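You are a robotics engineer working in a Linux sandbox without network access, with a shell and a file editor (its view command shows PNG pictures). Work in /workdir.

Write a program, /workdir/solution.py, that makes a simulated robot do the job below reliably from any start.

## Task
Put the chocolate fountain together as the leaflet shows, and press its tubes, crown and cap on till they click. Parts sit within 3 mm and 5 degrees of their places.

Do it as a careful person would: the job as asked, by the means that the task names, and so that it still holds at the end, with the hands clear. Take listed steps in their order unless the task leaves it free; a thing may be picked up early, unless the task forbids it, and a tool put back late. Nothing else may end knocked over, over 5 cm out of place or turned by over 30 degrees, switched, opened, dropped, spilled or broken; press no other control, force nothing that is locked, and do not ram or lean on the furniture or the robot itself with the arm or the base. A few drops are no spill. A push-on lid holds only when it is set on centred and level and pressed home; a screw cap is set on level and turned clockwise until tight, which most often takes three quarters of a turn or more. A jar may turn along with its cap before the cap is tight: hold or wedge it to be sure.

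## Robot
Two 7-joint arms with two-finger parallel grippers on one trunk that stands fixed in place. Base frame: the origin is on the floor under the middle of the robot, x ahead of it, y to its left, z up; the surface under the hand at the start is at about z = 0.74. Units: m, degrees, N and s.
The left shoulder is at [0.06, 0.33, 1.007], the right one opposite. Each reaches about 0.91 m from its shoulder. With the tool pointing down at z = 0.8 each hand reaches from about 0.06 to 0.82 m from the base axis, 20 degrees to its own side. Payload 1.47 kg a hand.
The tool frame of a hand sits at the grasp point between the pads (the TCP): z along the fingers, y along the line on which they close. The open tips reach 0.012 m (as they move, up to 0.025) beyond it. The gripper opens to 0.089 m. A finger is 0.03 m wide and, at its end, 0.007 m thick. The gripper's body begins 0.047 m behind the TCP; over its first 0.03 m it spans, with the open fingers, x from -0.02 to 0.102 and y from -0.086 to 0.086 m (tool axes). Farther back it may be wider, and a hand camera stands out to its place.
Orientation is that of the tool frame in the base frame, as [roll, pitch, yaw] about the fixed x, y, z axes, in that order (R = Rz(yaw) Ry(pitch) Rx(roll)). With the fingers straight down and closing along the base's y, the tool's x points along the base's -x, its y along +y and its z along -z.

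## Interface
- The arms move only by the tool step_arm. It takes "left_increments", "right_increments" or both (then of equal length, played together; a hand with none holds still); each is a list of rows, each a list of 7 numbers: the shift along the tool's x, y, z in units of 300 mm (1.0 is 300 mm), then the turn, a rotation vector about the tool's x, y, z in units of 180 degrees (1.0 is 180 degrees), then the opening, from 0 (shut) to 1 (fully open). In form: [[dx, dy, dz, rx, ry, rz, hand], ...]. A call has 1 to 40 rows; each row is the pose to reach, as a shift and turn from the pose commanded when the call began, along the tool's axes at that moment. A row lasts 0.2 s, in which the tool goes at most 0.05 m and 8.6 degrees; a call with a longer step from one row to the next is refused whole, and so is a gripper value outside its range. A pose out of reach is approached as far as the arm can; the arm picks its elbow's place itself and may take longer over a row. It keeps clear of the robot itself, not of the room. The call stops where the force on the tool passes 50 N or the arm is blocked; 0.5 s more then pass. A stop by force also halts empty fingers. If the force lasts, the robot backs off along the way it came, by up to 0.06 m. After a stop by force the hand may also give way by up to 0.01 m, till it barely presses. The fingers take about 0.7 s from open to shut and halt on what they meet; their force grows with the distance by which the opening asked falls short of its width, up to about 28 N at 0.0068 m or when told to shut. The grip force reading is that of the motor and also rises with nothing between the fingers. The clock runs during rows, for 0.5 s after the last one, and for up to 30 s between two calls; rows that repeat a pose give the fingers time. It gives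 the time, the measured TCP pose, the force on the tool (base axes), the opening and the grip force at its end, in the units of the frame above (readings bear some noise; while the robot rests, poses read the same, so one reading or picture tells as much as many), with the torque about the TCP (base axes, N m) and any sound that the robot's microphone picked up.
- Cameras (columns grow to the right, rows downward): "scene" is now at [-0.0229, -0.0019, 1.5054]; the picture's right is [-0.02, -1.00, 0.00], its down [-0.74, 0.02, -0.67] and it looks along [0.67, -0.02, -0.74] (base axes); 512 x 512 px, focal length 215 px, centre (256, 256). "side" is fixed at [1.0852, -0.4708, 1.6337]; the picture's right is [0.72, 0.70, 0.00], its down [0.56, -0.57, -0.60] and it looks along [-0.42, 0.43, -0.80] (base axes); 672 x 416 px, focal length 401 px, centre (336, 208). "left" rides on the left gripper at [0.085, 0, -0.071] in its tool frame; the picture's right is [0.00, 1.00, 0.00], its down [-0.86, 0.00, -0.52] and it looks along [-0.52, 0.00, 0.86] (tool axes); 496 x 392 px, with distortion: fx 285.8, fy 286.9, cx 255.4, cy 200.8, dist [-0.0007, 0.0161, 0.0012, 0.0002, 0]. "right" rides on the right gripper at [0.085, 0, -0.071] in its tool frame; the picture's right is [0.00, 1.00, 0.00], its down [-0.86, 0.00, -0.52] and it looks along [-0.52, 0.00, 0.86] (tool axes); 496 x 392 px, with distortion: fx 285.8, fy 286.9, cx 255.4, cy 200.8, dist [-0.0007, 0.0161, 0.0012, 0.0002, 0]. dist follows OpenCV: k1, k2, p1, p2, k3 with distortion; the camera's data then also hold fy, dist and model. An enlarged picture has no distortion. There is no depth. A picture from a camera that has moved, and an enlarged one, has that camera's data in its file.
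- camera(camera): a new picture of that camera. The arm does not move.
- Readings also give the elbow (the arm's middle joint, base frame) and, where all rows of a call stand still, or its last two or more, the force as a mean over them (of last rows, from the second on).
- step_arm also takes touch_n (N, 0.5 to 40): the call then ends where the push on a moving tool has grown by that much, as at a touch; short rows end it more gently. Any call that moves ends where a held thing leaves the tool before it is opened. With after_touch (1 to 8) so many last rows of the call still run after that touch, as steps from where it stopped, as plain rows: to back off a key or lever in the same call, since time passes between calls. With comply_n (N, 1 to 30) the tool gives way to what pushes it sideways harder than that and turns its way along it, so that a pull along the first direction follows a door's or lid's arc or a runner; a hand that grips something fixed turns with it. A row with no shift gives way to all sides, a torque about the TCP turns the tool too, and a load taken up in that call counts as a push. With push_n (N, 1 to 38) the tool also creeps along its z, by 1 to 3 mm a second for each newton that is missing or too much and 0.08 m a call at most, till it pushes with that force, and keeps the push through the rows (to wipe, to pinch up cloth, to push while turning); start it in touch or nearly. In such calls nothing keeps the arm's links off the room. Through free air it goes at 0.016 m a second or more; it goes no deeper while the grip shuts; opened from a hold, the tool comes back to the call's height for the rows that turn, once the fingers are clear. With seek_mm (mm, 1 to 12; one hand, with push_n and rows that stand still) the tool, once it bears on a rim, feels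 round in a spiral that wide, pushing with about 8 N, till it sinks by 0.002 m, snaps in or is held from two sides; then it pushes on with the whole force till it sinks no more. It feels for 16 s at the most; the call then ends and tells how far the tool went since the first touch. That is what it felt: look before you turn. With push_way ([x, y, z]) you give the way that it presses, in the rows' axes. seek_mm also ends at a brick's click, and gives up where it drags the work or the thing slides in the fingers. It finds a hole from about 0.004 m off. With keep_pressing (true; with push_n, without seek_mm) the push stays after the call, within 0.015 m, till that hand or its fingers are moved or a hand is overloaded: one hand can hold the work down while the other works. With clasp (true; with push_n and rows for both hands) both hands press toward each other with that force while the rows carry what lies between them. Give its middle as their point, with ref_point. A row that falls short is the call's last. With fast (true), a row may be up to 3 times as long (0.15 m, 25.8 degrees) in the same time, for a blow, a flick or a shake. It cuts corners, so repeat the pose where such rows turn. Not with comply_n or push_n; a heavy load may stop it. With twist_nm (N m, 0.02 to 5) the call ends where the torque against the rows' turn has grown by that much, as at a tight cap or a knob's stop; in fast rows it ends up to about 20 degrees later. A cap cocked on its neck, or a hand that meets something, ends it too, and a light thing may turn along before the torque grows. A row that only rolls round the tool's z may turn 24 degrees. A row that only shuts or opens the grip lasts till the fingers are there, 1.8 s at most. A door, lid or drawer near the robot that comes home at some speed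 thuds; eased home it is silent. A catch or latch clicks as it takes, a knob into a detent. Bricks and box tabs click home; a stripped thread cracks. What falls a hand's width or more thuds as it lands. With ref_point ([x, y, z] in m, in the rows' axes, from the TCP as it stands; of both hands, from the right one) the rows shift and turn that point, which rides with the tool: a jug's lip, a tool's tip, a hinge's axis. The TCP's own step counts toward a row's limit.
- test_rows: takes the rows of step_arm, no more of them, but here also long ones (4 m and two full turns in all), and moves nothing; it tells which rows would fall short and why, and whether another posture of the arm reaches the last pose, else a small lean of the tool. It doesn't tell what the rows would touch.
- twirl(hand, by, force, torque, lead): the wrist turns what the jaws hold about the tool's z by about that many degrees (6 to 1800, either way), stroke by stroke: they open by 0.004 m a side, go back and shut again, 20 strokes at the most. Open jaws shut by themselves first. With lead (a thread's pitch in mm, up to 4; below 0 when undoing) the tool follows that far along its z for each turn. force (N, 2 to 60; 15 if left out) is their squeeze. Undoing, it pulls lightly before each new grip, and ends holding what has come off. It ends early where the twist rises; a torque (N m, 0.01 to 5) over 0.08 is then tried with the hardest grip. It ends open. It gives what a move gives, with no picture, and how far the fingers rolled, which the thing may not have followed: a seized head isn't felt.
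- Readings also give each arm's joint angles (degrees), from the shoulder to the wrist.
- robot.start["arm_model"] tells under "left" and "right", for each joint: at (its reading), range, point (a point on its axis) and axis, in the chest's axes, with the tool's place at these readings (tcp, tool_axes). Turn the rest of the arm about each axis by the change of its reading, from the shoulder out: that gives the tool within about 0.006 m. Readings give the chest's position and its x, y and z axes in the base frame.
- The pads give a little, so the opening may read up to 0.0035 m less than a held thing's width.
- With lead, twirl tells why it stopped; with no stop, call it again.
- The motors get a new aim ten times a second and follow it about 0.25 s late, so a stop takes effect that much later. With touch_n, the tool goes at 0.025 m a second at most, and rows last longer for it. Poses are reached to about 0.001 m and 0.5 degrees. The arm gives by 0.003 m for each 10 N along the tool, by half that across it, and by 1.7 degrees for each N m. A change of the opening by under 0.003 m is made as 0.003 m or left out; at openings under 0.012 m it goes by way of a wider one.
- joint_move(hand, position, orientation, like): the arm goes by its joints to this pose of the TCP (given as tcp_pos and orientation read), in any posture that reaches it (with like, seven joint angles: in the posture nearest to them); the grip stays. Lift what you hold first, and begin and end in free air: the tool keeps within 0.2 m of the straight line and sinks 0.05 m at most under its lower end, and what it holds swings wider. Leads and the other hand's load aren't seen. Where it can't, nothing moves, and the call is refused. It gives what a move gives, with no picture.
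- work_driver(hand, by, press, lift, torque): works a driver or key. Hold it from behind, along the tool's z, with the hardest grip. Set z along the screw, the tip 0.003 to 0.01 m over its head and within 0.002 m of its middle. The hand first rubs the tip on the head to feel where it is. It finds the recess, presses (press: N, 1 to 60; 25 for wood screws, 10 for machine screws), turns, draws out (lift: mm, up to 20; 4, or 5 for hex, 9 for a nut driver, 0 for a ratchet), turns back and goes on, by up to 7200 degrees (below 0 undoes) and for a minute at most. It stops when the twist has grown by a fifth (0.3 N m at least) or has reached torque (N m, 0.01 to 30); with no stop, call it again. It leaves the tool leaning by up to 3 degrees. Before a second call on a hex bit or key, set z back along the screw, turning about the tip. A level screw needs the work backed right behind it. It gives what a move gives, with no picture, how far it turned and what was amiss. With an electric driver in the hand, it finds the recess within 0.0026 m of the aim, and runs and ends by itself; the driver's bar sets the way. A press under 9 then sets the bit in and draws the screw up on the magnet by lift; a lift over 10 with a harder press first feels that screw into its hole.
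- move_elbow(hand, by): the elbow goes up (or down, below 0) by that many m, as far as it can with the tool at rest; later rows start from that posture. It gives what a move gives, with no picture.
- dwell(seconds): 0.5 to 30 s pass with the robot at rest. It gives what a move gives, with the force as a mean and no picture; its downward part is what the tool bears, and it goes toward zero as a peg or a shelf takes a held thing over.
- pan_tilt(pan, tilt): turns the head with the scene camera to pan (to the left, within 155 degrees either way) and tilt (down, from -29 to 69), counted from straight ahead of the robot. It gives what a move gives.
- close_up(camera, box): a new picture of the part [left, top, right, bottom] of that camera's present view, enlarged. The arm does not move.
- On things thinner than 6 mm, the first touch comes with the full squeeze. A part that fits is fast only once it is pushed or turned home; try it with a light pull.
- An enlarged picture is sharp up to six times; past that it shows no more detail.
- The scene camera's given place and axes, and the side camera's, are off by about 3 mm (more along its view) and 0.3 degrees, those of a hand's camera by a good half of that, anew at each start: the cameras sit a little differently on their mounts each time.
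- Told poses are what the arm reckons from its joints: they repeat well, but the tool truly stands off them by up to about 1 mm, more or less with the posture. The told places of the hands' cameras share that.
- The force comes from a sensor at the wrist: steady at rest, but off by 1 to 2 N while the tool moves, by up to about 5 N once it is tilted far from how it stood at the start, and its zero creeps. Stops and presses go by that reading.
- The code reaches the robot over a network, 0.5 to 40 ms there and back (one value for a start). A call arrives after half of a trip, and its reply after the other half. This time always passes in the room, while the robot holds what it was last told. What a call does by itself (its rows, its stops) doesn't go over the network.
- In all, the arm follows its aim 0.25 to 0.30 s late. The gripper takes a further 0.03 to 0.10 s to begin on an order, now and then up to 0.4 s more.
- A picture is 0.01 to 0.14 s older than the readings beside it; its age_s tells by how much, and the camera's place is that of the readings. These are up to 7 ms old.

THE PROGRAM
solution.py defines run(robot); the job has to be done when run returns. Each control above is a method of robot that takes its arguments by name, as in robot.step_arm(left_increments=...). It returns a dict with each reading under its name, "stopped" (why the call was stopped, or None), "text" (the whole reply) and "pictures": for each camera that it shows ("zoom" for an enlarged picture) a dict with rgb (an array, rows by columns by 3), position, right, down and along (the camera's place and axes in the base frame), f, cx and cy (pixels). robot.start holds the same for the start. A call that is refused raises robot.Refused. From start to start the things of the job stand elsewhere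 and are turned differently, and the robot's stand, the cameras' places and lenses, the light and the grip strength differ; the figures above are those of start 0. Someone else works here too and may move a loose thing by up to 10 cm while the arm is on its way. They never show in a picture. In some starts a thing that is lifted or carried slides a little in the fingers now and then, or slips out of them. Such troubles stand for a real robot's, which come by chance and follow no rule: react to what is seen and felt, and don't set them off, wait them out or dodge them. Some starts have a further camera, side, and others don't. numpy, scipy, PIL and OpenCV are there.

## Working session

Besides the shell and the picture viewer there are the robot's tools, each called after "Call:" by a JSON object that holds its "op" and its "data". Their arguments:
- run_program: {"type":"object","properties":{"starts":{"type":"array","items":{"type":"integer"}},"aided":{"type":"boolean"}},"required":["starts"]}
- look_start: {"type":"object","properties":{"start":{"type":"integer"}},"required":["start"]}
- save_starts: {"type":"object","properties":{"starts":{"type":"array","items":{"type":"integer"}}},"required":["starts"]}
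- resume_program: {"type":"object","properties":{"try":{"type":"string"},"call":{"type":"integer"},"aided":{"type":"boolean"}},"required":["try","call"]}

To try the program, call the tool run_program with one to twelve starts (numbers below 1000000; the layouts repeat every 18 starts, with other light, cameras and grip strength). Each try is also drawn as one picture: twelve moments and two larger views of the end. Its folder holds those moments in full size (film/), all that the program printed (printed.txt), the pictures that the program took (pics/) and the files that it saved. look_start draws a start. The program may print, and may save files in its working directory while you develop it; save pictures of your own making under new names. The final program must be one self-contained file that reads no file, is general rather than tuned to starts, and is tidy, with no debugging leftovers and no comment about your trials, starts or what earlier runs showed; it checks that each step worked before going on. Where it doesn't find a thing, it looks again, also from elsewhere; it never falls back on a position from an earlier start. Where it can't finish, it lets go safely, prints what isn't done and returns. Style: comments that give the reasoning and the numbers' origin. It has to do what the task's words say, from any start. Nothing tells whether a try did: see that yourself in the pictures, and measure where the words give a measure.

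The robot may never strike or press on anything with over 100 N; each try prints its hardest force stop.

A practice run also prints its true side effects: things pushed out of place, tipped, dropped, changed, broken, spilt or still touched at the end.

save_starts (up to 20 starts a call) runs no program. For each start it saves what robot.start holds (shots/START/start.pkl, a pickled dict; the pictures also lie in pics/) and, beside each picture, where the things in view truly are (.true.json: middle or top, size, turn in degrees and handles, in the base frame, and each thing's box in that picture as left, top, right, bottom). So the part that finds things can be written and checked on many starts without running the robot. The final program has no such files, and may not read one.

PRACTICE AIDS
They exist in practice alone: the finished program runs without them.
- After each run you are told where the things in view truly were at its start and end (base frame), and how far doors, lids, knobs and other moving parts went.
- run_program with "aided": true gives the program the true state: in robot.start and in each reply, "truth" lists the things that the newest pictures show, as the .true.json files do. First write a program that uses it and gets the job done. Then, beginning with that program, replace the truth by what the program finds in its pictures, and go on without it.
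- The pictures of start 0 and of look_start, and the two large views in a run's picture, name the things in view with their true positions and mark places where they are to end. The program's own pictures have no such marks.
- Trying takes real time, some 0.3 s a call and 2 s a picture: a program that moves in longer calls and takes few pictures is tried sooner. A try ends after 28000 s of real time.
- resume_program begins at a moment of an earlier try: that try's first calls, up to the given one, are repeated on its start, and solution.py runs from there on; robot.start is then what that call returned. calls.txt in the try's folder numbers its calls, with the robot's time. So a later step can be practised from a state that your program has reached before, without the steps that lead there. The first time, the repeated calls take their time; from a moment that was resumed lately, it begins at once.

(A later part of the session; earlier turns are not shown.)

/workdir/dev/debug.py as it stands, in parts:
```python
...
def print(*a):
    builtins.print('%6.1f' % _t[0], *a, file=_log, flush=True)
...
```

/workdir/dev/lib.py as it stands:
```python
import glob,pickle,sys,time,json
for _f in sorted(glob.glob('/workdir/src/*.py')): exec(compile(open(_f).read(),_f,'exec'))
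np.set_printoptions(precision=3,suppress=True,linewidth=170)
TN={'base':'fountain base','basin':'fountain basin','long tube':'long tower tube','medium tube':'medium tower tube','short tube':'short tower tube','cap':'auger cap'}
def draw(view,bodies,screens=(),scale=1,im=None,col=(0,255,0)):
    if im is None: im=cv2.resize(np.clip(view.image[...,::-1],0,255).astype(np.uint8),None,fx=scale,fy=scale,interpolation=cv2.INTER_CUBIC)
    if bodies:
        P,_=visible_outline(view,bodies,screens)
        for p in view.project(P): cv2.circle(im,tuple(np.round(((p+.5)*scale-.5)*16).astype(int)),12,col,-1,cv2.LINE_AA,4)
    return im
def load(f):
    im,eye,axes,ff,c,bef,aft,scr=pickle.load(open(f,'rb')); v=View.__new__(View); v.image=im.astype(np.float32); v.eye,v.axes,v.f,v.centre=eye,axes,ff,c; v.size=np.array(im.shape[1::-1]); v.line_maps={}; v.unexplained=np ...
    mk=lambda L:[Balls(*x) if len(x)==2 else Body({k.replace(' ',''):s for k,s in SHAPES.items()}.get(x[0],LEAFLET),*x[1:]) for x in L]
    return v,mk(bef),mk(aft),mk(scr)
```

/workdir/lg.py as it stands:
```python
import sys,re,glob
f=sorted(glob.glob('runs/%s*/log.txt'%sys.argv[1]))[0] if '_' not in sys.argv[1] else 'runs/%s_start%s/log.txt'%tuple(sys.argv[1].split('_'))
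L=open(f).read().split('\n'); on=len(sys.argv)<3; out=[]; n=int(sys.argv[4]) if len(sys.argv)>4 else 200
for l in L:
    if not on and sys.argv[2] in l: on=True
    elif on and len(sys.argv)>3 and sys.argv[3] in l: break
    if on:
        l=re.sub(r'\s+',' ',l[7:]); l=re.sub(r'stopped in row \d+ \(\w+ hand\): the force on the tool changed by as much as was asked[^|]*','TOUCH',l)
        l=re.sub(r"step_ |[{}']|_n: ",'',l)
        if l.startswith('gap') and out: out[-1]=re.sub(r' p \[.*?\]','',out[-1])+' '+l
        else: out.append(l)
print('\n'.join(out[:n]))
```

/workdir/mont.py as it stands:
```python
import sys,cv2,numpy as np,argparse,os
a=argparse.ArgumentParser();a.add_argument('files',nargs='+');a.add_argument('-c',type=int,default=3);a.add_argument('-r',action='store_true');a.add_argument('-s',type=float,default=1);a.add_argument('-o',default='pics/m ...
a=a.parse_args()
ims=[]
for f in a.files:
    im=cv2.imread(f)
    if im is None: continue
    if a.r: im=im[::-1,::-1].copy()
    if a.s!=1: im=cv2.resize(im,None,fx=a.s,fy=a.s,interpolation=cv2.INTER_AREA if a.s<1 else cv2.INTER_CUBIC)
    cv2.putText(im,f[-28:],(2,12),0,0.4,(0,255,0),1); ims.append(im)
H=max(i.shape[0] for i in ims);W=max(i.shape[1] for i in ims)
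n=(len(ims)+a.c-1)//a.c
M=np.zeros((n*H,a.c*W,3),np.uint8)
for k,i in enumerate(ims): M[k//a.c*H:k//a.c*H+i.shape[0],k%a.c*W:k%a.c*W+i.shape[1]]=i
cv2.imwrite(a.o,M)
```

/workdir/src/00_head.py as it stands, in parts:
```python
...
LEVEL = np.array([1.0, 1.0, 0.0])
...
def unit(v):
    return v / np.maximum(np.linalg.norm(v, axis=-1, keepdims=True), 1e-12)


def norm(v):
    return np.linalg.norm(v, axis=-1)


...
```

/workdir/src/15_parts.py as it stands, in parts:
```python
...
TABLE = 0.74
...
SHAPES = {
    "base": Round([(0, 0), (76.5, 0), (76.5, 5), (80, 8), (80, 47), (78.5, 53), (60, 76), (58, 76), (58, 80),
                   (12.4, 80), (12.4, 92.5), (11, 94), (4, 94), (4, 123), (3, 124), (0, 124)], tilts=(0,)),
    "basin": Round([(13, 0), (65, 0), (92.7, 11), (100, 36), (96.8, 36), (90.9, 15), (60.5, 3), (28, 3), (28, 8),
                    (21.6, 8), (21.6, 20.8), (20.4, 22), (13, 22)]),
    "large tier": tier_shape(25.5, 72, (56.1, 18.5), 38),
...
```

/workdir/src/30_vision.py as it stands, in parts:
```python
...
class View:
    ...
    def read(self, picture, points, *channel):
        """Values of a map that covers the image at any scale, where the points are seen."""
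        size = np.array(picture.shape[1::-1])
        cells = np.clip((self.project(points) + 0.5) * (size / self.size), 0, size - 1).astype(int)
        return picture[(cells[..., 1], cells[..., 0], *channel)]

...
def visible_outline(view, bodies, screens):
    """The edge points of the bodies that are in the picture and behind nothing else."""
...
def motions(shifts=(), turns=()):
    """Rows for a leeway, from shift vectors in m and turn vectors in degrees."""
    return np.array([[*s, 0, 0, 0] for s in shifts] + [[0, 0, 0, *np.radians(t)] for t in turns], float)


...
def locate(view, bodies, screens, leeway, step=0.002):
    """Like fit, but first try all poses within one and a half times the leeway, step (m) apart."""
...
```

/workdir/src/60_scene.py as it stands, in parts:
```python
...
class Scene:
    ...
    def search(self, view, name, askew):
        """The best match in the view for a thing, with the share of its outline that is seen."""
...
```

```bash
cd /workdir && ls runs/030_start220/film | head -20; python3 mont.py -c 2 -s 1 runs/030_start220/film/*end*  runs/030_start216/film/*end* 2>&1 | tail -1; python3 lg.py 030_218 'put large tier' 'zzzz' 150 | cut -c1-200 | grep -v survey
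```

```text
00_0s.png
01_11s.png
02_48s.png
03_66s.png
04_77s.png
05_124s.png
06_139s.png
07_166s.png
08_187s.png
09_226s.png
10_272s.png
11_308s.png
ValueError: max() iterable argument is empty
== put large tier
== DROP large tier
#198 joint r dq 1 p [467.9 -25.7 937.3] F [-0.3 0.0 -1.4] w 58.9 [16 20 0 107 52 80 50] 
#199 r [0.0 0.0 0.0] p [467.8 -25.7 937.2] F [-0.3 0.0 -0.4] w 88.7 
#200 r [0.0 0.0 0.0] p [467.8 -25.8 937.2] F [-0.3 -0.1 -0.3] w 0.0 
!! SETBACK in put D
#201 r [0.0 0.0 0.0] p [467.8 -25.8 937.2] F [-0.4 -0.1 -0.3] w 0.0 
== let_go
#202 r [0.0 0.0 0.0] p [467.8 -25.7 937.2] F [-0.3 -0.1 -0.3] w 11.9 
#203 r [-0.0 0.0 -100.0] p [511.4 -93.5 995.7] F [0.0 0.0 -0.4] w 11.9 
== look_around
#204 joint r dq 5 p [469.1 -316.7 1084.8] F [-0.2 -0.2 -0.2] w 11.9 [-5 -8 -7 109 23 89 53] 
#205 joint r dq 0 p [333.6 -486.7 1154.8] F [-0.3 0.0 0.0] w 11.9 [-30 -38 0 122 -0 85 52] 
 v0 fountain_error base share 0.75 n 512 shift [-1.6 3.2 2.1] turn 0.0
 v0 see_on_fountain largetier share 0.21 n 172 shift [0.4 -0.5 2.0] turn 1.2
 v0 see_on_fountain largetier share 0.24 n 182 shift [-2.6 2.6 -9.8] turn 1.0
#214 l [0.0 0.0 0.0] p [333.0 487.5 1155.0] F [0.7 0.2 -0.1] w 0.0 
#215 joint l dq 1 p [563.0 393.0 1170.0] F [0.7 -0.2 -0.3] w 0.0 [-14 -8 10 99 -10 70 48] 
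#216 joint l dq 1 p [720.0 139.0 1119.8] F [0.6 0.0 -0.4] w 0.0 [5 21 18 78 -21 54 28] 
 v0 fountain_error base share 0.00 n 7 shift [0.0 0.0 0.0] turn 0.0
 v0 fountain_error base share 0.00 n 7 shift [0.0 0.0 0.0] turn 0.0
#221 joint l dq 3 p [561.8 396.1 1169.9] F [0.8 0.0 -0.4] w 0.0 [-10 -9 6 100 -11 70 28] 
#222 joint l dq 1 p [334.7 486.7 1155.2] F [0.8 -0.1 0.0] w 0.0 [-29 -38 -0 122 -0 85 28] 
#223 r [0.0 0.0 0.0] p [332.8 -488.0 1155.2] F [-0.2 0.2 -0.1] w 0.0 
#224 joint r dq 1 p [562.3 -393.8 1169.6] F [0.1 0.2 -0.3] w 0.0 [-12 -8 9 99 -11 70 40] 
#225 joint r dq 1 p [719.6 -138.3 1118.3] F [-0.2 0.4 -0.3] w 0.0 [3 21 20 77 -21 55 28] 
 v0 fountain_error base share 0.51 n 47 shift [-1.6 3.4 -0.9] turn 0.0
#230 joint r dq 2 p [561.8 -393.7 1169.3] F [-0.5 -0.1 0.2] w 0.0 [-12 -9 8 100 -11 69 28] 
#231 joint r dq 1 p [334.5 -486.8 1154.7] F [-0.3 0.1 -0.2] w 0.0 [-29 -38 -0 122 -0 85 29] 
#232 l [0.0 0.0 0.0] p [332.8 488.0 1155.2] F [0.8 0.1 -0.2] w 0.0 
#233 joint l dq 1 p [499.8 299.6 1120.1] F [0.5 -0.2 -0.3] w 0.0 [-16 -32 16 132 11 48 -4] 
 v0 fountain_error base share 0.68 n 406 shift [-1.1 2.4 -1.5] turn 0.0
#238 joint l dq 1 p [332.1 488.3 1154.6] F [0.7 0.0 -0.3] w 0.0 [-29 -38 -1 122 -0 85 -4] 
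#239 r [0.0 0.0 0.0] p [333.1 -487.2 1155.0] F [-0.1 0.0 -0.4] w 0.0 
#240 joint r dq 1 p [500.4 -299.5 1119.8] F [-0.1 0.0 -0.2] w 0.0 [-16 -32 16 132 11 48 -4] 
 v0 fountain_error base share 0.17 n 26 shift [-1.2 -1.1 0.0] turn 0.0
 v0 fountain_error base share 0.14 n 26 shift [-1.0 -1.1 0.1] turn 0.0
== pick large tier
#245 r [0.0 0.0 0.0] p [500.1 -299.6 1119.8] F [-0.2 -0.1 -0.3] w 71.3 
#246 joint r dq 4 p [522.4 -204.6 972.3] F [-0.2 -0.2 -0.4] w 71.3 [-12 -4 18 124 29 55 12] 
#247 joint r dq 1 p [501.6 -92.3 872.4] F [0.2 -0.1 -0.5] w 71.3 [-15 24 26 116 47 64 28] 
 v92 measure largetier share 0.92 n 174 shift [-0.6 0.4 0.1] turn 0.4
 v93 measure cap share 0.56 n 107 shift [0.3 0.2 -0.3] turn 1.1
#250 joint r dq 1 p [501.3 -92.7 872.3] F [-0.1 -0.2 -0.5] w 71.3 [-15 24 26 116 47 64 28] 
#251 r [-0.7 0.1 60.2] touch_n: 5 p [484.1 -46.7 836.3] F [-0.1 -0.4 -0.5] w 71.3 
 v94 measure largetier share 0.88 n 154 shift [-0.2 -0.1 0.6] turn 0.4
#253 r [0.2 0.1 27.0] touch_n: 5 p [477.0 -26.5 819.3] F [0.0 -0.3 -0.5] w 71.3 
#254 r [-0.2 -0.1 11.6] touch_n: 5 p [473.3 -17.7 812.5] F [0.0 -0.2 -0.5] w 71.3 
#255 r [0.0 0.0 0.0] p [473.5 -17.9 813.0] F [-0.2 -0.8 -0.6] w 58.9 
#256 r [-58.2 -24.9 -48.9] p [473.8 -19.0 893.2] F [-0.3 0.0 -1.8] w 58.9 
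 v95 match largetier share 0.77 n 147 shift [0.0 0.3 0.0] turn 0.3
 v96 match largetier share 0.77 n 147 shift [0.0 0.3 0.0] turn 0.4
== put large tier
#258 joint r dq 1 p [573.2 43.8 1148.3] F [0.0 -0.3 -1.6] w 58.9 [13 8 14 95 47 53 72] 
#259 joint r dq 3 p [420.4 172.1 1131.3] F [0.1 -0.3 -1.6] w 58.9 [24 13 20 88 40 66 101] 
 v97 match largetier share 0.70 n 147 shift [-0.1 -0.1 0.4] turn 0.1
 v98 match largetier share 0.71 n 147 shift [-0.1 -0.0 0.4] turn 0.1
 v99 fountain_error base share 0.74 n 512 shift [-1.4 3.4 1.8] turn 0.0
#262 r [2.8 0.2 3.4] p [420.4 172.6 1126.8] F [-0.1 -0.2 -1.5] w 58.9 
#263 r [125.5 1.5 127.5] touch_n: 5 p [420.1 172.6 948.2] F [0.0 -0.1 -1.5] w 58.9 
 v100 match largetier share 0.71 n 142 shift [0.2 -0.0 -0.1] turn 0.1
 v101 match largetier share 0.71 n 142 shift [0.2 -0.0 -0.1] turn 0.1
 v102 fountain_error base share 0.26 n 20 shift [-1.0 3.4 0.2] turn 0.0
 v103 fountain_error base share 0.23 n 35 shift [-0.2 0.1 -0.2] turn 0.0
#267 r [5.8 0.3 5.8] touch_n: 5 p [419.9 172.8 939.6] F [-0.2 -0.2 -1.4] w 58.9 
#268 r [5.6 0.1 5.2] touch_n: 5 p [419.7 172.4 932.4] F [0.2 -0.1 -1.4] w 58.9 
#269 r [18.6 -0.1 18.8] touch_n: 3 p [420.4 172.5 929.2] F [0.0 -0.1 -0.4] w 58.9 TOUCH
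#270 r [16.2 0.6 16.6] touch_n: 3 p [420.6 171.6 926.7] F [0.1 0.6 0.3] w 58.9 TOUCH
#271 r [13.8 0.5 15.5] touch_n: 3 p [420.7 171.6 926.7] F [-0.1 0.3 0.0] w 58.9 TOUCH
#272 r [0.0 0.0 0.0] push_n: 4, seek_mm: 4 p [419.4 174.0 919.9] F [0.1 0.2 0.4] w 58.9 the right tool went since the first touch: [-0.001, 0.0023, -0.0069] | stopped in row 4 (right hand): it sank an
 v104 match largetier share 0.19 n 129 shift [-0.3 -0.2 -4.0] turn 0.5
 v105 match largetier share 0.77 n 128 shift [-1.1 2.1 0.3] turn 9.8
#274 r [-146.7 -1.1 -150.9] p [419.3 173.6 1129.9] F [-0.1 -0.1 -1.8] w 58.9 
!! SETBACK in put the large tier sits badly in the hand
#275 r [0.0 0.0 0.0] p [419.1 173.5 1130.4] F [-0.1 0.0 -1.8] w 58.9 
== put_back
== set_down
#276 joint r dq 2 p [515.2 -44.4 1125.5] F [-0.1 0.0 -1.6] w 58.9 [10 0 7 100 41 73 62] 
#277 joint r dq 0 p [416.2 -56.5 872.8] F [0.1 -0.2 -1.8] w 58.9 [14 11 10 123 36 62 52] 
#278 r [47.9 0.2 70.9] touch_n: 3 p [415.6 -54.7 792.8] F [-0.2 -0.4 -0.6] w 58.9 TOUCH
== let_go
#279 r [0.0 0.0 0.0] p [415.1 -55.6 793.0] F [0.1 -0.1 -0.4] w 71.3 
#280 r [0.0 -0.0 -100.0] p [452.3 -98.8 876.0] F [0.2 0.0 -0.4] w 71.3 
== look_around
#281 joint r dq 1 p [465.7 -315.8 1028.0] F [0.0 0.1 -0.6] w 71.3 [-9 -12 2 120 16 76 49] 
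#282 joint r dq 0 p [332.4 -488.4 1155.7] F [0.2 -0.1 -0.4] w 71.3 [-30 -38 -0 122 0 85 49] 
 v0 fountain_error base share 0.75 n 512 shift [-1.6 2.5 1.9] turn 0.0
== pick large tier
#291 r [0.0 0.0 0.0] p [332.8 -487.9 1155.3] F [-0.2 0.0 -0.5] w 71.3 
#292 joint r dq 2 p [463.8 -335.3 988.9] F [-0.4 -0.2 -0.5] w 71.3 [-24 -7 13 121 19 76 47] 
#293 joint r dq 0 p [457.8 -129.2 852.1] F [-0.1 -0.3 -0.7] w 71.3 [-22 24 30 119 39 69 44] 
 v107 measure largetier share 0.93 n 158 shift [0.4 0.9 0.5] turn 0.2
 v108 measure mediumtube share 0.62 n 230 shift [-0.8 -0.3 0.9] turn 0.2
#296 joint r dq 0 p [457.9 -128.4 852.2] F [-0.1 -0.2 -0.7] w 71.3 [-22 24 30 119 39 69 44] 
#297 r [0.5 -0.3 59.8] touch_n: 5 p [434.5 -87.4 815.6] F [0.0 -0.2 -0.9] w 71.3 
 v109 measure largetier share 0.69 n 151 shift [0.0 0.1 0.4] turn 0.0
#299 r [-0.2 -0.1 27.8] touch_n: 5 p [424.0 -68.6 798.3] F [0.0 -0.2 -0.8] w 71.3 
#300 r [-1.0 0.0 12.2] touch_n: 5 p [418.7 -59.9 791.9] F [-0.1 -0.3 -0.6] w 71.3 
#301 r [0.0 0.0 0.0] p [418.6 -59.9 791.9] F [-0.1 -0.4 -0.5] w 58.9 
#302 r [-63.4 -0.6 -48.8] p [418.4 -59.2 854.9] F [0.0 -0.2 -1.1] w 0.0 stopped in row 6 (right hand): the held thing left the tool; the commanded pose is now the measured one
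#303 r [0.0 0.0 0.0] p [418.3 -59.5 854.8] F [-0.1 -0.3 -0.8] w 0.0 
!! SETBACK in pick the large tier has slipped out of the hand
#304 r [0.0 0.0 0.0] p [418.3 -59.5 854.9] F [0.0 -0.4 -0.7] w 0.0 
== let_go
#305 r [0.0 0.0 0.0] p [418.3 -59.5 854.8] F [0.0 -0.4 -0.7] w 11.9 
#306 r [0.0 -0.0 -100.0] p [457.2 -128.4 916.2] F [0.0 -0.1 -0.7] w 11.9 
== look_around
#307 joint r dq 4 p [452.0 -327.8 1017.9] F [0.0 -0.1 -0.6] w 11.9 [-31 -11 19 120 21 81 47] 
#308 joint r dq 0 p [332.7 -487.0 1155.6] F [-0.1 0.0 -0.6] w 11.9 [-30 -38 0 122 0 85 48] 
 v0 fountain_error base share 0.75 n 512 shift [-1.6 2.5 2.0] turn 0.0
 v0 see_on_fountain largetier share 0.20 n 179 shift [0.1 -0.6 2.5] turn 1.1
 v0 see_on_fountain largetier share 0.25 n 169 shift [-3.1 1.8 -15.2] turn 6.1
```

```bash
cd /workdir && tail -n 75 runs/030_start218/log.txt | cut -c1-210 | grep -v survey; cat fshift.py
```

```text
 505.5 #325 step_ r [-0.1 0.1 27.4] {'touch_n': 5} p [426.6 -59.0 799.1] F [0.0 -0.3 -0.9] w 71.6  
 506.5 #326 step_ r [0.4 0.9 11.9] {'touch_n': 5} p [420.3 -51.0 791.0] F [0.3 0.0 -0.7] w 71.6  
 508.0 #327 step_ r [0.0 0.0 0.0]  p [420.2 -51.7 791.0] F [0.0 -0.3 -0.7] w 58.9  
 509.9 #328 step_ r [-63.4 -0.2 -48.8]  p [420.8 -51.8 863.3] F [0.0 -0.5 -0.8] w 0.0  stopped in row 7 (right hand): the held thing left the tool; the commanded pose is now the measured one
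 511.2 #329 step_ r [0.0 0.0 0.0]  p [420.7 -51.8 863.4] F [0.1 -0.3 -0.9] w 0.0  
 511.2 !! SETBACK in pick the large tier has slipped out of the hand
 512.5 #330 step_ r [0.0 0.0 0.0]  p [420.8 -51.7 863.4] F [-0.1 -0.3 -0.8] w 0.0  
 512.5 == let_go
 513.7 #331 step_ r [0.0 0.0 0.0]  p [420.8 -51.7 863.4] F [0.0 -0.2 -0.8] w 11.9  
 515.4 #332 step_ r [-0.0 -0.0 -100.0]  p [459.3 -121.0 924.7] F [-0.2 -0.2 -0.8] w 11.9  
 515.4 == look_around
 517.5 #333 joint r dq 2  p [452.6 -323.7 1025.9] F [-0.1 -0.1 -0.6] w 11.9 [-27 -11 15 119 21 82 48] 
 518.7 #334 joint r dq 0  p [332.9 -486.9 1154.7] F [-0.3 0.1 -0.7] w 11.9 [-30 -38 0 122 0 85 49] 
 518.7   v0 fountain_error base share 0.75 n 512 shift [-1.5 2.4 2.0] turn 0.0
 518.7   v0 see_on_fountain largetier share 0.20 n 178 shift [0.2 -0.7 2.6] turn 0.7
 518.7   v0 see_on_fountain largetier share 0.22 n 176 shift [-4.9 1.5 -12.8] turn 5.4
 518.7 == pick large tier
 524.7 #343 step_ r [0.0 0.0 0.0]  p [333.2 -487.9 1154.7] F [-0.1 0.2 -0.7] w 71.6  
 526.2 #344 joint r dq 2  p [466.7 -331.9 992.3] F [-0.1 0.0 -0.6] w 71.6 [-22 -7 12 120 19 77 47] 
 527.7 #345 joint r dq 1  p [462.9 -123.6 851.7] F [0.0 -0.2 -0.8] w 71.6 [-18 25 26 117 40 70 44] 
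 527.7   v115 measure largetier share 0.91 n 156 shift [-0.3 1.2 0.7] turn 0.1
 527.7   v116 measure mediumtube share 0.60 n 242 shift [0.0 1.9 0.6] turn 0.2
 528.9 #348 joint r dq 1  p [462.6 -122.2 851.7] F [-0.1 -0.3 -0.8] w 71.6 [-18 25 26 117 40 69 44] 
 531.8 #349 step_ r [-0.3 0.1 59.9] {'touch_n': 5} p [437.9 -80.7 815.9] F [-0.1 -0.3 -0.7] w 71.6  
 531.8   v117 measure largetier share 0.71 n 152 shift [0.0 -0.1 0.3] turn 0.1
 533.6 #351 step_ r [0.6 -0.5 27.5] {'touch_n': 5} p [428.0 -62.0 798.5] F [0.0 -0.2 -0.8] w 71.6  
 534.7 #352 step_ r [-0.4 0.3 12.1] {'touch_n': 5} p [422.8 -53.9 791.3] F [0.0 -0.4 -0.9] w 71.9  
 536.0 #353 step_ r [0.0 0.0 0.0]  p [422.8 -54.0 791.1] F [0.1 -0.2 -0.7] w 58.0  
 537.9 #354 step_ r [-63.3 -0.5 -48.9]  p [423.3 -54.0 871.1] F [-0.2 -0.2 -2.0] w 58.0  
 537.9   v118 match largetier share 0.70 n 84 shift [-0.1 0.0 0.6] turn 0.1
 537.9   v119 match largetier share 0.69 n 84 shift [-0.1 0.1 0.6] turn 0.1
 537.9 == put large tier
 540.6 #356 joint r dq 1  p [534.2 29.3 1158.0] F [-0.2 -0.2 -1.7] w 58.0 [-3 8 26 93 50 68 76] 
 542.4 #357 joint r dq 1  p [422.3 169.6 1128.6] F [-0.1 -0.4 -1.8] w 58.0 [6 21 40 84 40 70 92] 
 542.4   v120 match largetier share 0.12 n 84 shift [-0.3 0.1 0.5] turn 0.2
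 542.4   v121 match largetier share 0.73 n 90 shift [0.0 0.1 -6.0] turn 1.1
 543.8 #359 joint r dq 1  p [340.7 204.6 1164.3] F [0.2 -0.1 -1.9] w 58.0 [13 23 42 77 39 78 107] 
 545.5 #360 joint r dq 1  p [421.2 171.8 1134.8] F [0.0 0.0 -2.0] w 58.0 [13 20 31 82 42 73 92] 
 545.5   v122 match largetier share 0.72 n 90 shift [-0.3 0.0 0.4] turn 0.1
 545.5   v123 match largetier share 0.72 n 90 shift [-0.3 0.0 0.4] turn 0.1
 545.5   v124 fountain_error base share 0.74 n 512 shift [-1.3 2.6 1.8] turn 0.0
 546.7 #363 step_ r [4.1 -0.5 2.1]  p [422.5 171.2 1130.2] F [-0.2 -0.1 -1.9] w 58.0  
 549.8 #364 step_ r [139.1 0.7 112.5] {'touch_n': 5} p [422.3 171.8 1064.8] F [0.0 -0.4 -0.7] w 47.6  heard: thud | stopped in row 14 (right hand): the held thing left the tool; the commanded pose is now the me
 550.9 #365 step_ r [88.9 0.3 70.7] {'touch_n': 5} p [421.7 172.0 1063.7] F [-0.3 -0.3 -0.5] w 10.7  stopped in row 3 (right hand): the force on the tool changed by as much as was asked; the commanded pose now 
 551.9 #366 step_ r [88.3 0.3 69.6] {'touch_n': 5} p [421.9 171.7 1063.7] F [-0.1 -0.3 -0.5] w 10.7  stopped in row 3 (right hand): the force on the tool changed by as much as was asked; the commanded pose now 
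 569.1 #367 step_ r [0.0 0.0 0.0] {'push_n': 6, 'seek_mm': 4} p [421.2 172.6 1063.0] F [0.3 -0.4 4.5] w 10.7  the right tool went since the first touch: [-0.0008, 0.0006, -0.0009]
 569.1   v125 match largetier share 0.12 n 89 shift [-1.2 3.2 2.2] turn 0.8
 569.1   v126 match largetier share 0.23 n 72 shift [0.1 -0.5 -9.0] turn 15.2
 569.1   v127 match largetier share 0.23 n 88 shift [-14.3 26.5 5.9] turn 3.2
 569.1 !! SETBACK in put the large tier isn't seen in the hand
 571.3 #369 step_ r [0.0 0.0 0.0]  p [421.1 172.7 1063.0] F [0.2 -0.2 4.3] w 10.7  
 573.8 #370 step_ r [-55.5 -0.2 -44.6]  p [420.9 172.6 1129.6] F [0.0 -0.3 -1.0] w 10.7  
 573.8 == put_back
 573.8 == set_down
 575.1 #371 joint r dq 1  p [601.8 92.9 1124.7] F [0.1 -0.4 -1.0] w 10.4 [-1 30 33 77 49 62 98] 
 576.5 #372 joint r dq 2  p [654.7 98.2 898.8] F [0.1 -0.2 -1.9] w 0.0 [5 55 31 67 32 55 85] stopped (right hand): the held thing left the tool; the commanded pose is now the measured one
 576.5 !! SETBACK in set_down the arm was stopped on its way (stopped (right hand): the held thing left the tool; the commanded pose is now the measured one)
 576.5 !! SETBACK in put_back the arm was stopped on its way (stopped (right hand): the held thing left the tool; the commanded pose is now the measured one)
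 576.5 Stopped: the arm was stopped on its way (stopped (right hand): the held thing left the tool; the commanded pose is now the measured one).
 577.9 #373 step_ r [0.0 0.0 0.0]  p [654.9 98.1 899.7] F [-0.2 -0.3 -0.8] w 0.0  
 577.9 == let_go
 579.0 #374 step_ r [0.0 0.0 0.0]  p [654.9 98.1 899.7] F [-0.1 -0.3 -0.9] w 11.9  
 580.6 #375 step_ r [-0.0 -0.0 -100.0]  p [669.2 20.0 960.0] F [-0.3 0.1 -0.8] w 11.9  
 582.0 #376 joint r dq 0  p [635.6 -176.8 1042.2] F [0.0 0.0 -0.5] w 11.9 [-12 19 21 86 22 71 85] 
 584.1 #377 joint r dq 0  p [519.2 -368.5 1118.8] F [0.0 0.0 -0.5] w 11.9 [-21 -9 10 104 11 78 85] 
 585.5 #378 joint r dq 0  p [332.2 -486.8 1154.9] F [-0.1 -0.1 -0.7] w 11.9 [-30 -38 0 122 0 85 84] 
 585.5 Not done: large tier, medium tube, medium tier, short tube, small tier, crown, cap.
import sys,re,glob,pickle,numpy as np
for d in sorted(glob.glob('runs/%s*'%sys.argv[1])):
    L=open(d+'/log.txt').read().split('\n'); part=None; rows=[]; hand='?'
    for l in L:
        m=re.search(r'== (put|press_down) (.*)',l)
        if m: part=(m.group(2)[:3]+m.group(2).split()[-1][:2])+('P' if m.group(1)!='put' else '')
        m=re.search(r'#\d+ \w+ (\w) ',l)
        if m: hand=m.group(1)
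        m=re.search(r'v(\d+) fountain_error base share (\S+) n (\d+)',l)
        if m and int(m.group(1)) and part:
            v=pickle.load(open(d+'/v%03d.pkl'%int(m.group(1)),'rb'))
            if v[1][2]<1.4: rows.append((part,hand,int(m.group(1)),float(m.group(2)),int(m.group(3)),v[6][0][1],v[1]))
    med=np.median([r[5] for r in rows],0); print(d[5:],np.round(med*1000,1))
    o=[]
    for part,hand,n,sh,c,p,eye in rows:
        w=(med-eye)*[1,1,0]; dist=np.linalg.norm(w); w/=dist; e=(p-med)*1000
        o.append('%s %s v%d n%d d%.1f s%.1f z%.1f'%(part,hand,n,c,e@w,e@np.cross([0,0,1],w),(p[2]-.74)*1000))
    print('   ',' | '.join(o))
```

View /workdir/runs/030_start220/film.png

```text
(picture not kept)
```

```bash
cd /workdir && cat > hshift.py <<'EOF'
import sys,re,glob,pickle,numpy as np
for pre in sys.argv[1:]:
  for d in sorted(glob.glob('runs/%s*'%pre)):
    L=open(d+'/log.txt').read().split('\n'); part=None; o=[]
    for l in L:
        m=re.search(r'== (put|press_down) (.*)',l)
        if m: part=(m.group(2)[:2]+m.group(2).split()[-1][:2])+('P' if m.group(1)!='put' else '')
        m=re.search(r'v(\d+) fountain_error base share (\S+) n (\d+) shift \[(\S+) (\S+)',l)
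        if m and int(m.group(1)) and part:
            v=pickle.load(open(d+'/v%03d.pkl'%int(m.group(1)),'rb'))
            if v[1][2]>1.4: o.append('| %s H %s %s'%(part,m.group(4),m.group(5)))
            elif part[-1]!='P': o.append('h %s %s%s'%(m.group(4),m.group(5),'' if float(m.group(2))>.4 else ' X%s/%s'%(m.group(2),m.group(3))))
    print(d[5:],' '.join(o))
EOF
python3 hshift.py 029; grep -B3 -A3 "doesn't sit" runs/030_start220/log.txt | cut -c1-200
```

```text
029_start217 | baba H 0.9 -0.0 h 0.3 0.3 X0.16/14 h 0.6 0.3 X0.13/15 | auau H 0.9 -0.3 h -2.6 1.6 | lotu H 3.5 -1.8 h 2.2 -1.1 | lati H 0.1 0.2 h 0.0 0.0 X0.00/11 h -1.2 1.3 X0.27/27 | metu H 0.7 -0.9 h -0.7 0.6 X0.29/31 h -0.9 0.2 X0.26/29 | meti H 1.3 -0.5 h -1.3 -0.2 | shtu H 2.7 -0.3 h -1.4 -2.3 | smti H 3.6 0.8 h 0.8 1.2 | crcr H 2.5 -0.4 h 0.9 -0.3 | caca H 2.8 0.7 h 0.0 0.9
029_start222 | baba H 0.3 -0.3 h 0.0 0.6 X0.21/17 h -0.2 0.3 X0.20/17 | auau H 0.5 -0.9 h -0.1 0.1 | lotu H -1.1 -0.7 h 0.2 -0.9 | lati H -1.1 0.1 h 1.1 -0.5 X0.29/29 h 1.0 -0.4 | metu H -1.5 0.5 h -0.6 0.9 | meti H -1.7 0.1 h -0.6 -0.1 | shtu H -1.5 0.1 h -2.6 -3.1 | smti H 0.7 1.8 h 0.0 2.3 X0.24/242 h 2.1 1.2 | crcr H -1.5 0.5 h 0.3 -0.1 | caca H 2.2 -0.2 h 1.5 0.1
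029_start223 | baba H 0.8 0.2 h -0.4 -1.0 X0.16/14 h 0.2 -1.2 X0.13/14 | auau H 0.8 0.6 h -0.0 -0.8 | lotu H 0.9 1.4 h 0.3 1.0 X0.20/20 h -0.0 1.4 | lati H 0.6 -0.2 h 0.2 -0.0 X0.17/14 h 0.4 -0.1 X0.39/31 | metu H 0.7 0.1 h -1.4 -1.2 | meti H 1.8 1.0 h 1.5 1.0 | shtu H 0.3 0.2 h -3.0 -2.4 | smti H 2.2 0.8 h 1.7 1.2 | crcr H 0.6 -0.6 h -0.4 -0.2 | caca H 2.8 0.8 h 2.1 0.1
029_start224 | baba H 0.7 0.0 h 0.9 0.7 X0.16/14 h 0.5 0.6 X0.13/14 | auau H 0.4 -0.7 h -0.7 0.0 | lotu H 1.2 -0.7 h 0.1 -0.1 | lati H 0.4 -0.2 h -1.0 0.3 X0.16/18 h -1.0 0.7 X0.39/34 | metu H 1.6 -0.5 h 0.3 -0.2 | meti H 1.4 -0.7 h 0.0 0.0 | shtu H 0.0 0.0 | shtu H -120.4 -124.8 h 2.6 -0.8 | smti H 0.1 -0.1 h -1.1 0.3 | crcr H 1.3 -0.6 h 0.1 -0.4 | caca H 1.7 -0.7 h 0.1 -0.0
029_start225 | baba H -0.4 0.1 h 0.0 0.0 X0.00/10 h 0.0 0.0 X0.00/10 | auau H -1.8 -0.2 h 0.5 -0.9 | lotu H -2.3 0.6 h 0.5 1.7 | lati H -2.6 -1.3 h -2.1 -1.7 X0.09/14 h -2.0 -1.6 X0.31/30 | metu H -1.7 -1.5 h -0.3 -0.7 | meti H -0.9 -1.0 h -1.1 -0.9 | shtu H -0.1 -0.0 h -0.2 -2.0 | smti H 0.2 0.9 h 0.1 1.1 | crcr H 0.0 -0.4 h 0.6 -0.0 | caca H 0.0 -0.4 h 0.7 1.5
029_start226 | baba H -0.1 0.0 h 0.9 -0.6 X0.17/14 h 1.0 -0.6 X0.17/14 | auau H -0.7 0.2 h -1.1 0.3 | lotu H 0.3 -0.1 h 1.1 -0.3 X0.33/27 h 1.1 -0.2 | lati H -0.8 0.1 h -1.0 1.1 X0.14/13 h -0.6 0.7 X0.30/26 | metu H -0.1 0.1 h -0.4 -0.7 | meti H -0.0 0.9 h -0.4 1.3 | shtu H 0.4 -0.4 h 0.0 0.0 X0.00/2 h 0.0 0.0 X0.00/1 | smti H 0.8 -0.4 h 1.2 0.6 | crcr H -0.0 -1.0 h -1.7 0.7 X0.36/280 h -1.7 0.7 | caca H 0.8 -0.3 h 0.2 -0.7
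029_start227 | baba H 1.1 0.3 h 0.0 0.0 X0.00/10 h 0.0 0.0 X0.00/10 | auau H 1.4 0.0 h 0.5 1.3 | lotu H 1.1 -1.3 h 1.2 -0.6 | lati H -0.3 -0.9 h 0.3 -0.0 X0.20/19 h 0.2 0.0 | metu H -0.3 -0.9 h -0.9 0.5 | meti H -0.8 -1.3 h -1.3 1.0 | shtu H 0.5 -2.1 h -1.2 1.4 | smti H 1.7 -2.9 h 1.1 -0.8 | crcr H 0.3 -2.1 h 0.3 1.5 | caca H -0.4 -1.6 h -0.8 0.5
029_start228 | baba H -0.3 -0.2 h 0.0 0.0 X0.00/10 h 2.5 1.7 X0.06/12 | auau H -1.8 -0.2 h 0.7 1.0 | lotu H -2.6 -1.1 h -1.3 -0.8 | lati H -1.4 -0.6 h -0.3 0.2 X0.21/14 h -0.2 0.2 X0.34/29 | metu H -0.9 -1.1 h 2.0 0.4 | meti H -2.7 -1.6 h -2.0 -1.9 | shtu H -0.7 0.0 h -1.6 -1.6 | smti H 0.7 0.5 h 1.4 2.6 | crcr H -0.9 -1.9 h 0.3 0.2 | caca H -1.4 -2.3 h -0.2 -0.5
 201.3 #120 step_ l [-0.0 -0.0 -100.0]  p [527.8 -29.8 977.1] F [-0.1 0.0 0.0] w 29.6  
 201.3   v67 see_on_fountain auger share 0.30 n 133 shift [0.0 0.0 1.9] turn 2.0
 201.3   v68 see_on_fountain auger share 0.31 n 150 shift [9.9 11.4 -4.8] turn 19.4
 201.3 !! SETBACK in put the auger doesn't sit in its place
 201.3 == look_around
 204.9 #122 joint l dq 1  p [498.1 -30.9 1188.0] F [0.0 -0.5 0.0] w 29.6 [36 4 17 87 -34 74 -69] 
 207.1 #123 joint l dq 0  p [496.5 306.3 1183.2] F [-0.1 -0.1 -0.1] w 29.6 [3 -17 9 105 -17 79 -67] 
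```

```bash
cd /workdir && cat > hshift.py <<'EOF'
import sys,re,glob,pickle,numpy as np
for pre in sys.argv[1:]:
  for d in sorted(glob.glob('runs/%s*'%pre)):
    L=open(d+'/log.txt').read().split('\n'); part=None; o=[]; ref=None
    for l in L:
        m=re.search(r'== (put|press_down) (.*)',l)
        if m: part=(m.group(2)[:2]+m.group(2).split()[-1][:2])+('P' if m.group(1)!='put' else '')
        m=re.search(r'#\d+ \w+ (\w) ',l)
        if m: hand=m.group(1)
        if 'seek_mm' in l:
            m=re.search(r'touch: \[(\S+), (\S+),',l); o.append('SEEK(%.1f %.1f)'%(1000*float(m.group(1)),1000*float(m.group(2))) if m else 'SEEK')
        m=re.search(r'v(\d+) fountain_error base share (\S+) n (\d+) shift \[(\S+) (\S+)',l)
        if m and int(m.group(1)) and part:
            v=pickle.load(open(d+'/v%03d.pkl'%int(m.group(1)),'rb'))
            if ref is None: ref=v[5][0][1]
            e='%.1f %.1f'%tuple((v[6][0][1]-ref)[:2]*1000)
            if v[1][2]>1.4: o.append('| %s H %s%s'%(part,e,'' if float(m.group(2))>.4 else ' X%s/%s'%(m.group(2),m.group(3))))
            elif part[-1]!='P' and int(m.group(3))>11: o.append('%s %s%s'%(hand,e,'' if float(m.group(2))>.4 else 'X'))
    print(d[5:],' '.join(o))
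EOF
python3 hshift.py 029 025
```

```text
029_start217 | baba H 0.9 -0.0 l 0.3 0.3X l 0.6 0.3X | auau H 0.9 -0.3 r -2.6 1.6 | lotu H 0.9 -0.2 l -0.5 0.5 | lati H -0.3 0.7 l -1.7 1.8X SEEK(-1.7 0.0) | metu H 0.2 -0.4 l -1.2 1.1X l -1.4 0.7X SEEK(-0.4 0.0) | meti H 0.8 0.0 r -1.8 0.3 | shtu H 0.9 -0.0 l -3.2 -2.0 | smti H 1.1 -0.0 r -1.7 0.3 | crcr H 0.8 -0.1 r -0.8 -0.0 | caca H 1.1 0.1 l -1.7 0.2
029_start222 | baba H 0.3 -0.3 l 0.0 0.6X l -0.2 0.3X | auau H 0.5 -0.9 l -0.1 0.1 SEEK(0.1 1.3) | lotu H -1.2 -0.6 r 0.1 -0.8 | lati H -1.0 -0.7 r 1.2 -1.3X r 1.1 -1.1 | metu H -0.4 -0.6 l 0.5 -0.2 | meti H -1.2 -0.1 r -0.1 -0.3 | shtu H -1.6 -0.2 l -2.7 -3.4 | smti H -1.5 0.1 r -2.2 0.7X r -0.1 -0.4 | crcr H -1.6 0.1 r 0.2 -0.6 | caca H 0.3 -0.4 r -0.5 -0.1
029_start223 | baba H 0.8 0.2 l -0.4 -1.0X l 0.2 -1.2X | auau H 0.8 0.6 r -0.0 -0.8 | lotu H 0.9 0.7 r 0.2 0.3X r -0.1 0.6 | lati H 0.6 0.4 r 0.1 0.6X r 0.4 0.5X | metu H 0.6 0.7 l -1.5 -0.6 | meti H 0.3 0.4 r -0.0 0.4 | shtu H 0.2 0.6 l -3.1 -2.0 | smti H 0.3 0.3 r -0.1 0.7 | crcr H 0.5 0.1 r -0.6 0.5 | caca H 0.5 0.1 r -0.1 -0.7
029_start224 | baba H 0.7 0.0 l 0.9 0.7X l 0.5 0.6X | auau H 0.4 -0.7 l -0.7 0.0 | lotu H 0.5 -0.6 l -0.6 -0.1 | lati H -0.2 -0.3 l -1.6 0.3X l -1.6 0.7X | metu H 1.1 -0.5 r -0.3 -0.2 | meti H 1.1 -0.9 r -0.3 -0.2 | shtu H -0.3 -0.2 X0.00/0 | shtu H -120.7 -125.0 X0.08/160 r 2.4 -0.9 | smti H 1.2 -1.2 r -0.0 -0.7 | crcr H 1.3 -1.3 r 0.1 -1.2 | caca H 1.3 -1.0 l -0.3 -0.3
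029_start225 | baba H -0.4 0.1 | auau H -1.8 -0.2 r 0.5 -0.9 SEEK(-0.7 1.1) | lotu H -1.8 -0.3 l 1.1 0.9 | lati H -1.6 -0.5 r -1.0 -0.8X r -1.0 -0.8X SEEK(-1.0 -1.3) | metu H -0.6 -0.6 l 0.7 0.2 | meti H -0.2 -0.8 r -0.4 -0.7 | shtu H -0.4 -0.7 l -0.6 -2.7 | smti H -0.3 -0.8 r -0.4 -0.6 | crcr H -0.4 -1.0 r 0.2 -0.7 | caca H -0.3 -1.1 l 0.4 0.9
029_start226 | baba H -0.1 0.0 l 0.9 -0.6X l 1.0 -0.6X | auau H -0.7 0.2 r -1.1 0.3 | lotu H -0.8 0.2 r -0.0 -0.0X r 0.1 0.1 | lati H -0.7 0.2 r -0.9 1.2X r -0.5 0.9X | metu H -0.1 0.3 l -0.3 -0.6 | meti H -0.4 0.3 r -0.7 0.7 | shtu H -0.2 0.4 | smti H 0.1 0.3 l 0.5 1.4 | crcr H 0.4 0.3 r -1.2 2.1X r -1.3 2.0 | caca H 0.5 0.3 r -0.1 -0.1
029_start227 | baba H 1.1 0.3 | auau H 1.4 0.0 l 0.5 1.3 | lotu H 1.6 0.0 r 1.7 0.6 | lati H 1.5 -0.3 r 2.1 0.6X r 1.9 0.7 | metu H 1.6 -0.2 l 1.0 1.2 | meti H 0.3 -0.1 r -0.3 2.2 | shtu H 0.3 0.1 r -1.5 3.7 | smti H 0.4 -0.0 r -0.1 2.0 | crcr H 0.2 -0.1 r 0.3 3.4 | caca H 0.3 -0.0 r -0.1 2.1
029_start228 | baba H -0.3 -0.2 r 2.5 1.7X | auau H -1.8 -0.2 r 0.7 1.0 | lotu H -1.9 -0.1 r -0.6 0.2 | lati H -2.0 -0.3 r -0.9 0.4X r -0.8 0.5X | metu H -1.5 -0.9 l 1.4 0.6 | meti H -1.3 -1.0 r -0.6 -1.2 | shtu H -1.3 -1.2 l -2.3 -2.8 | smti H -1.2 -1.3 r -0.5 0.7 | crcr H -1.4 -1.2 r -0.2 0.9 | caca H -1.3 -1.3 r -0.1 0.6
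025_start204 | baba H 1.4 0.2 l -0.3 0.4 | auau H 1.3 0.1 l 0.1 0.4 | lotu H 2.2 -0.0 r 0.0 1.3X | lati H 2.0 -0.2 | metu H 2.0 0.6 l 0.1 0.6 | meti H 1.1 0.6 r -1.4 0.3 | shtu H 1.1 0.8 l -1.7 -0.3 | smti H 1.3 0.7 r -1.9 0.5 | crcr H 1.2 0.5 r -0.6 -0.3 | caca H 1.3 0.5 r -1.0 0.1
025_start206 | baba H 0.8 0.0 l 0.4 0.4 | auau H 0.2 -0.6 l -0.1 -0.5 | lotu H 0.2 -0.7 l -0.2 -0.3 | lati H -0.2 -0.4 | metu H 0.5 -0.6 r -0.6 -0.4 | meti H 0.5 -0.5 r -0.8 -0.8 | shtu H -0.8 -0.8 X0.00/0 | shtu H -120.2 -120.2 X0.05/173 r 1.4 -1.6 | smti H 0.8 -0.7 r -1.5 -1.4 | crcr H 0.7 -0.8 r -1.0 -1.5 | caca H 0.8 -0.6 l -1.5 -1.4
025_start208 | baba H 0.3 -0.0 l 0.1 -1.0 | auau H -0.6 0.6 r 0.1 -0.7 | lotu H -0.8 0.5 r -0.7 -0.2X | lati H -0.9 -0.1 r -1.6 -0.5 | metu H -0.2 -0.2 l -1.3 -1.1 | meti H -0.6 0.9 r -1.2 0.5 | shtu H -0.5 0.7 | smti H -0.4 1.2 l -0.1 0.0 | crcr H -0.5 0.9 r -1.0 0.8 | caca H -0.3 1.3 r -1.9 1.3
025_start210 | baba H 1.4 -0.2 r -1.5 0.3X | auau H -0.1 -0.2 r 1.2 2.9 | lotu H -0.1 -0.2 r 1.3 3.2 | lati H -0.1 -0.3 r 2.0 2.9 | metu H -0.2 -0.3 l 2.0 1.5 | meti H 0.1 -0.3 r 1.9 3.1 | shtu H 0.2 -0.2 l 0.6 0.4 | smti H 0.5 -0.6 r 1.8 2.6 | crcr H 0.0 -0.6 r 1.7 2.3 | caca H 0.4 -0.4 r 1.8 2.8
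025_start211 | baba H 1.4 0.0 l 0.7 0.1 | auau H 1.9 -0.5 r 1.2 -0.8 | lotu H 2.0 -0.4 l -0.1 -0.7 | lati H 1.1 0.1 l -0.6 0.3 | metu H 1.8 -0.0 l 0.0 -0.3 | meti H 2.0 0.1 l -0.3 0.5 | shtu H -0.3 0.5 X0.00/0 | shtu H -119.6 -118.0 X0.12/181 l 0.6 1.1 | smti H 2.5 0.1 l 0.0 -0.1 | crcr H 2.5 -0.1 l 0.5 0.1 | caca H 1.7 -0.1 l 0.0 -0.1
025_start212 | baba H 0.6 -0.1 | auau H 0.6 -0.3 r -0.6 -0.3 | lotu H 0.6 -0.3 r -0.4 -0.2 | lati H 0.3 -0.6 r -1.1 -0.2 | metu H 0.6 -0.6 l -0.5 -0.6 | meti H 0.6 -0.6 r -0.1 -1.9X | shtu H 0.8 -0.8 l -1.1 -0.9 | smti H 0.7 -0.6 r -0.9 -0.3 | crcr H 0.9 -0.9 r -1.1 -0.1 | caca H -1.2 -0.8 X0.00/0 | caca H -120.2 -119.9 X0.11/418 l -1.0 -0.4
025_start213 | baba H 0.2 -0.1 l 0.8 2.0 | auau H -0.7 -0.7 r 0.2 0.6 | lotu H -1.0 -0.8 l 0.5 0.2X | lati H -0.8 0.6 r -1.8 2.8 SEEK(-1.3 2.2) | metu H -0.0 0.4 l 0.4 2.5 | meti H 0.1 0.3 r -1.2 2.5 | shtu H 0.2 0.3 l -0.2 1.1 | smti H -0.1 0.6 r -1.8 2.9 | crcr H -0.1 0.6 r -1.6 3.1 | caca H -0.1 0.7 r -1.4 2.9
025_start214 | baba H 0.2 -0.1 l 0.5 0.1 | auau H -2.3 -0.2 r -1.4 -1.2 SEEK(0.3 -0.6) SEEK(0.7 -1.2) SEEK(-0.5 0.5) SEEK(-1.7 -4.0) SEEK(0.4 0.3) | auau H -0.1 -0.2 r -0.6 -1.4 | lotu H -0.1 -0.3 r -0.1 0.3 | lati H -0.6 -0.7 r -1.6 0.7 | metu H 0.1 -0.2 l -0.3 -0.4 | meti H -0.3 0.8 r -0.9 2.1 | shtu H -0.1 0.8 l -2.7 -0.7 | smti H -0.7 0.4 r -1.5 1.5 | crcr H -0.3 0.6 r -0.8 0.6 | caca H -0.3 0.5 l -0.9 0.4
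025_start215 | baba H -0.1 0.1 l -0.2 0.1 | auau H -0.3 -0.4 r -0.7 -0.9 | lotu H -0.6 -0.5 r -0.9 0.3 | lati H -0.5 -0.5 r -1.0 0.3 | metu H -0.5 -0.4 l -1.1 -1.2 | meti H -0.6 0.4 r -1.5 1.4 | shtu H -0.7 0.6 r -3.7 4.0 SEEK(1.5 -3.8) | smti H -0.6 -0.5 | smti H -0.6 -0.5 | smti H -0.8 -0.4 r -1.7 0.4 | crcr H -0.6 -0.3 r -1.6 0.7 | caca H -0.4 -0.5 l -1.3 -0.7
```

```bash
cd /workdir && for r in 228 222 217; do python3 lg.py 029_$r 'put short tube' 'let_go' 30 | grep -E 'fountain_error|TOUCH|match' | cut -c1-150; done
```

```text
 v121 match shorttube share 0.90 n 216 shift [-0.2 0.1 0.1] turn 0.1
 v122 match shorttube share 0.90 n 216 shift [-0.2 0.1 0.1] turn 0.1
 v123 match shorttube share 0.22 n 202 shift [-0.3 -0.4 -0.9] turn 0.1
 v124 fountain_error base share 0.66 n 579 shift [-0.7 0.0 1.6] turn 0.0
 v125 match shorttube share 0.86 n 200 shift [0.3 -0.3 -0.2] turn 0.1
 v126 match shorttube share 0.86 n 200 shift [0.3 -0.3 -0.2] turn 0.1
 v127 match shorttube share 0.29 n 178 shift [-0.0 -0.7 -1.1] turn 0.3
 v128 fountain_error base share 0.81 n 89 shift [-1.6 -1.6 0.9] turn 0.0
#281 l [22.1 0.0 0.1] touch_n: 3 p [645.7 -82.8 1004.2] F [1.6 -1.0 1.5] w 36.7 TOUCH
 v125 match shorttube share 0.75 n 218 shift [0.4 -0.2 0.6] turn 0.3
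 v126 match shorttube share 0.76 n 218 shift [0.4 -0.2 0.6] turn 0.5
 v127 match shorttube share 0.16 n 228 shift [-0.8 -4.7 3.3] turn 0.2
 v128 fountain_error base share 0.79 n 577 shift [-1.5 0.1 2.1] turn 0.0
 v129 match shorttube share 0.76 n 200 shift [0.0 0.1 -0.6] turn 0.1
 v130 match shorttube share 0.77 n 200 shift [0.0 0.1 -0.6] turn 0.1
 v131 match shorttube share 0.24 n 181 shift [-0.2 -0.2 -1.6] turn 0.0
 v132 fountain_error base share 0.73 n 104 shift [-2.6 -3.1 1.5] turn 0.0
#253 l [22.4 0.0 0.7] touch_n: 3 p [568.4 92.9 1016.7] F [-2.2 -1.4 -0.1] w 37.4 TOUCH
#254 l [17.1 -0.3 0.3] touch_n: 3 p [568.7 93.3 1006.0] F [-2.1 -1.0 1.8] w 37.4 TOUCH
 v132 match shorttube share 0.85 n 218 shift [0.2 -0.4 -0.0] turn 0.1
 v133 match shorttube share 0.86 n 218 shift [0.2 -0.4 -0.0] turn 0.1
 v134 match shorttube share 0.20 n 173 shift [0.2 -0.4 -1.4] turn 0.3
 v135 fountain_error base share 0.80 n 577 shift [2.7 -0.3 -0.2] turn 0.0
 v136 match shorttube share 0.86 n 200 shift [-0.5 -0.0 0.2] turn 0.1
 v137 match shorttube share 0.86 n 200 shift [-0.5 -0.0 0.2] turn 0.1
 v138 match shorttube share 0.21 n 177 shift [-1.0 -1.1 -0.1] turn 0.3
 v139 fountain_error base share 0.74 n 99 shift [-1.4 -2.3 2.0] turn 0.0
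#290 l [22.6 0.3 -1.0] touch_n: 3 p [546.8 0.3 1006.5] F [0.7 0.6 2.0] w 38.1 TOUCH
```

```bash
cd /workdir && python3 mont.py -c 2 -s 0.8 runs/029_start228/v128*.jpg runs/029_start222/v132*.jpg
cat > t_x.py <<'EOF'
exec(open('dev/lib.py').read())
for f in ['029_start228/v128','029_start222/v132','029_start217/v139']:
    v,b,a,s=load('runs/%s.pkl'%f)
    ah=unit((b[0].p-v.eye)*LEVEL)
    for i,x in enumerate(b):
        o=[y for y in a if y.shape is not x.shape]
        (r,),sh=locate(v,[x],s+o,motions(np.diag([.006,.006,.003])))
        n=len(visible_outline(v,[r],s+o)[0])
        if n>11: print(f,[k for k in SHAPES if SHAPES[k] is x.shape],n,'%.2f'%sh,'depth %.1f z %.1f'%(1000*(r.p-x.p)@ah,1000*(r.p-x.p)[2]))
    print('  eye z',v.eye[2]-TABLE,'dist',norm((b[0].p-v.eye)*LEVEL),'all',1000*(a[0].p-b[0].p)@ah)
EOF
python3 t_x.py
```

```text
029_start228/v128 ['medium tube'] 69 0.73 depth 0.5 z 0.6
029_start228/v128 ['medium tier'] 18 0.21 depth 1.2 z 1.6
  eye z 0.21294953154334184 dist 0.0917380819171076 all 2.0531983695928995
029_start222/v132 ['medium tube'] 70 0.71 depth 1.1 z 1.0
029_start222/v132 ['medium tier'] 18 0.14 depth 0.0 z 2.0
  eye z 0.2142450855966862 dist 0.08784504326315962 all 3.6752287569802053
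029_start217/v139 ['medium tube'] 68 0.68 depth 0.2 z 1.5
029_start217/v139 ['medium tier'] 16 0.11 depth -0.1 z 2.5
  eye z 0.2147041243884168 dist 0.08746567036061424 all 2.663962139148451
```

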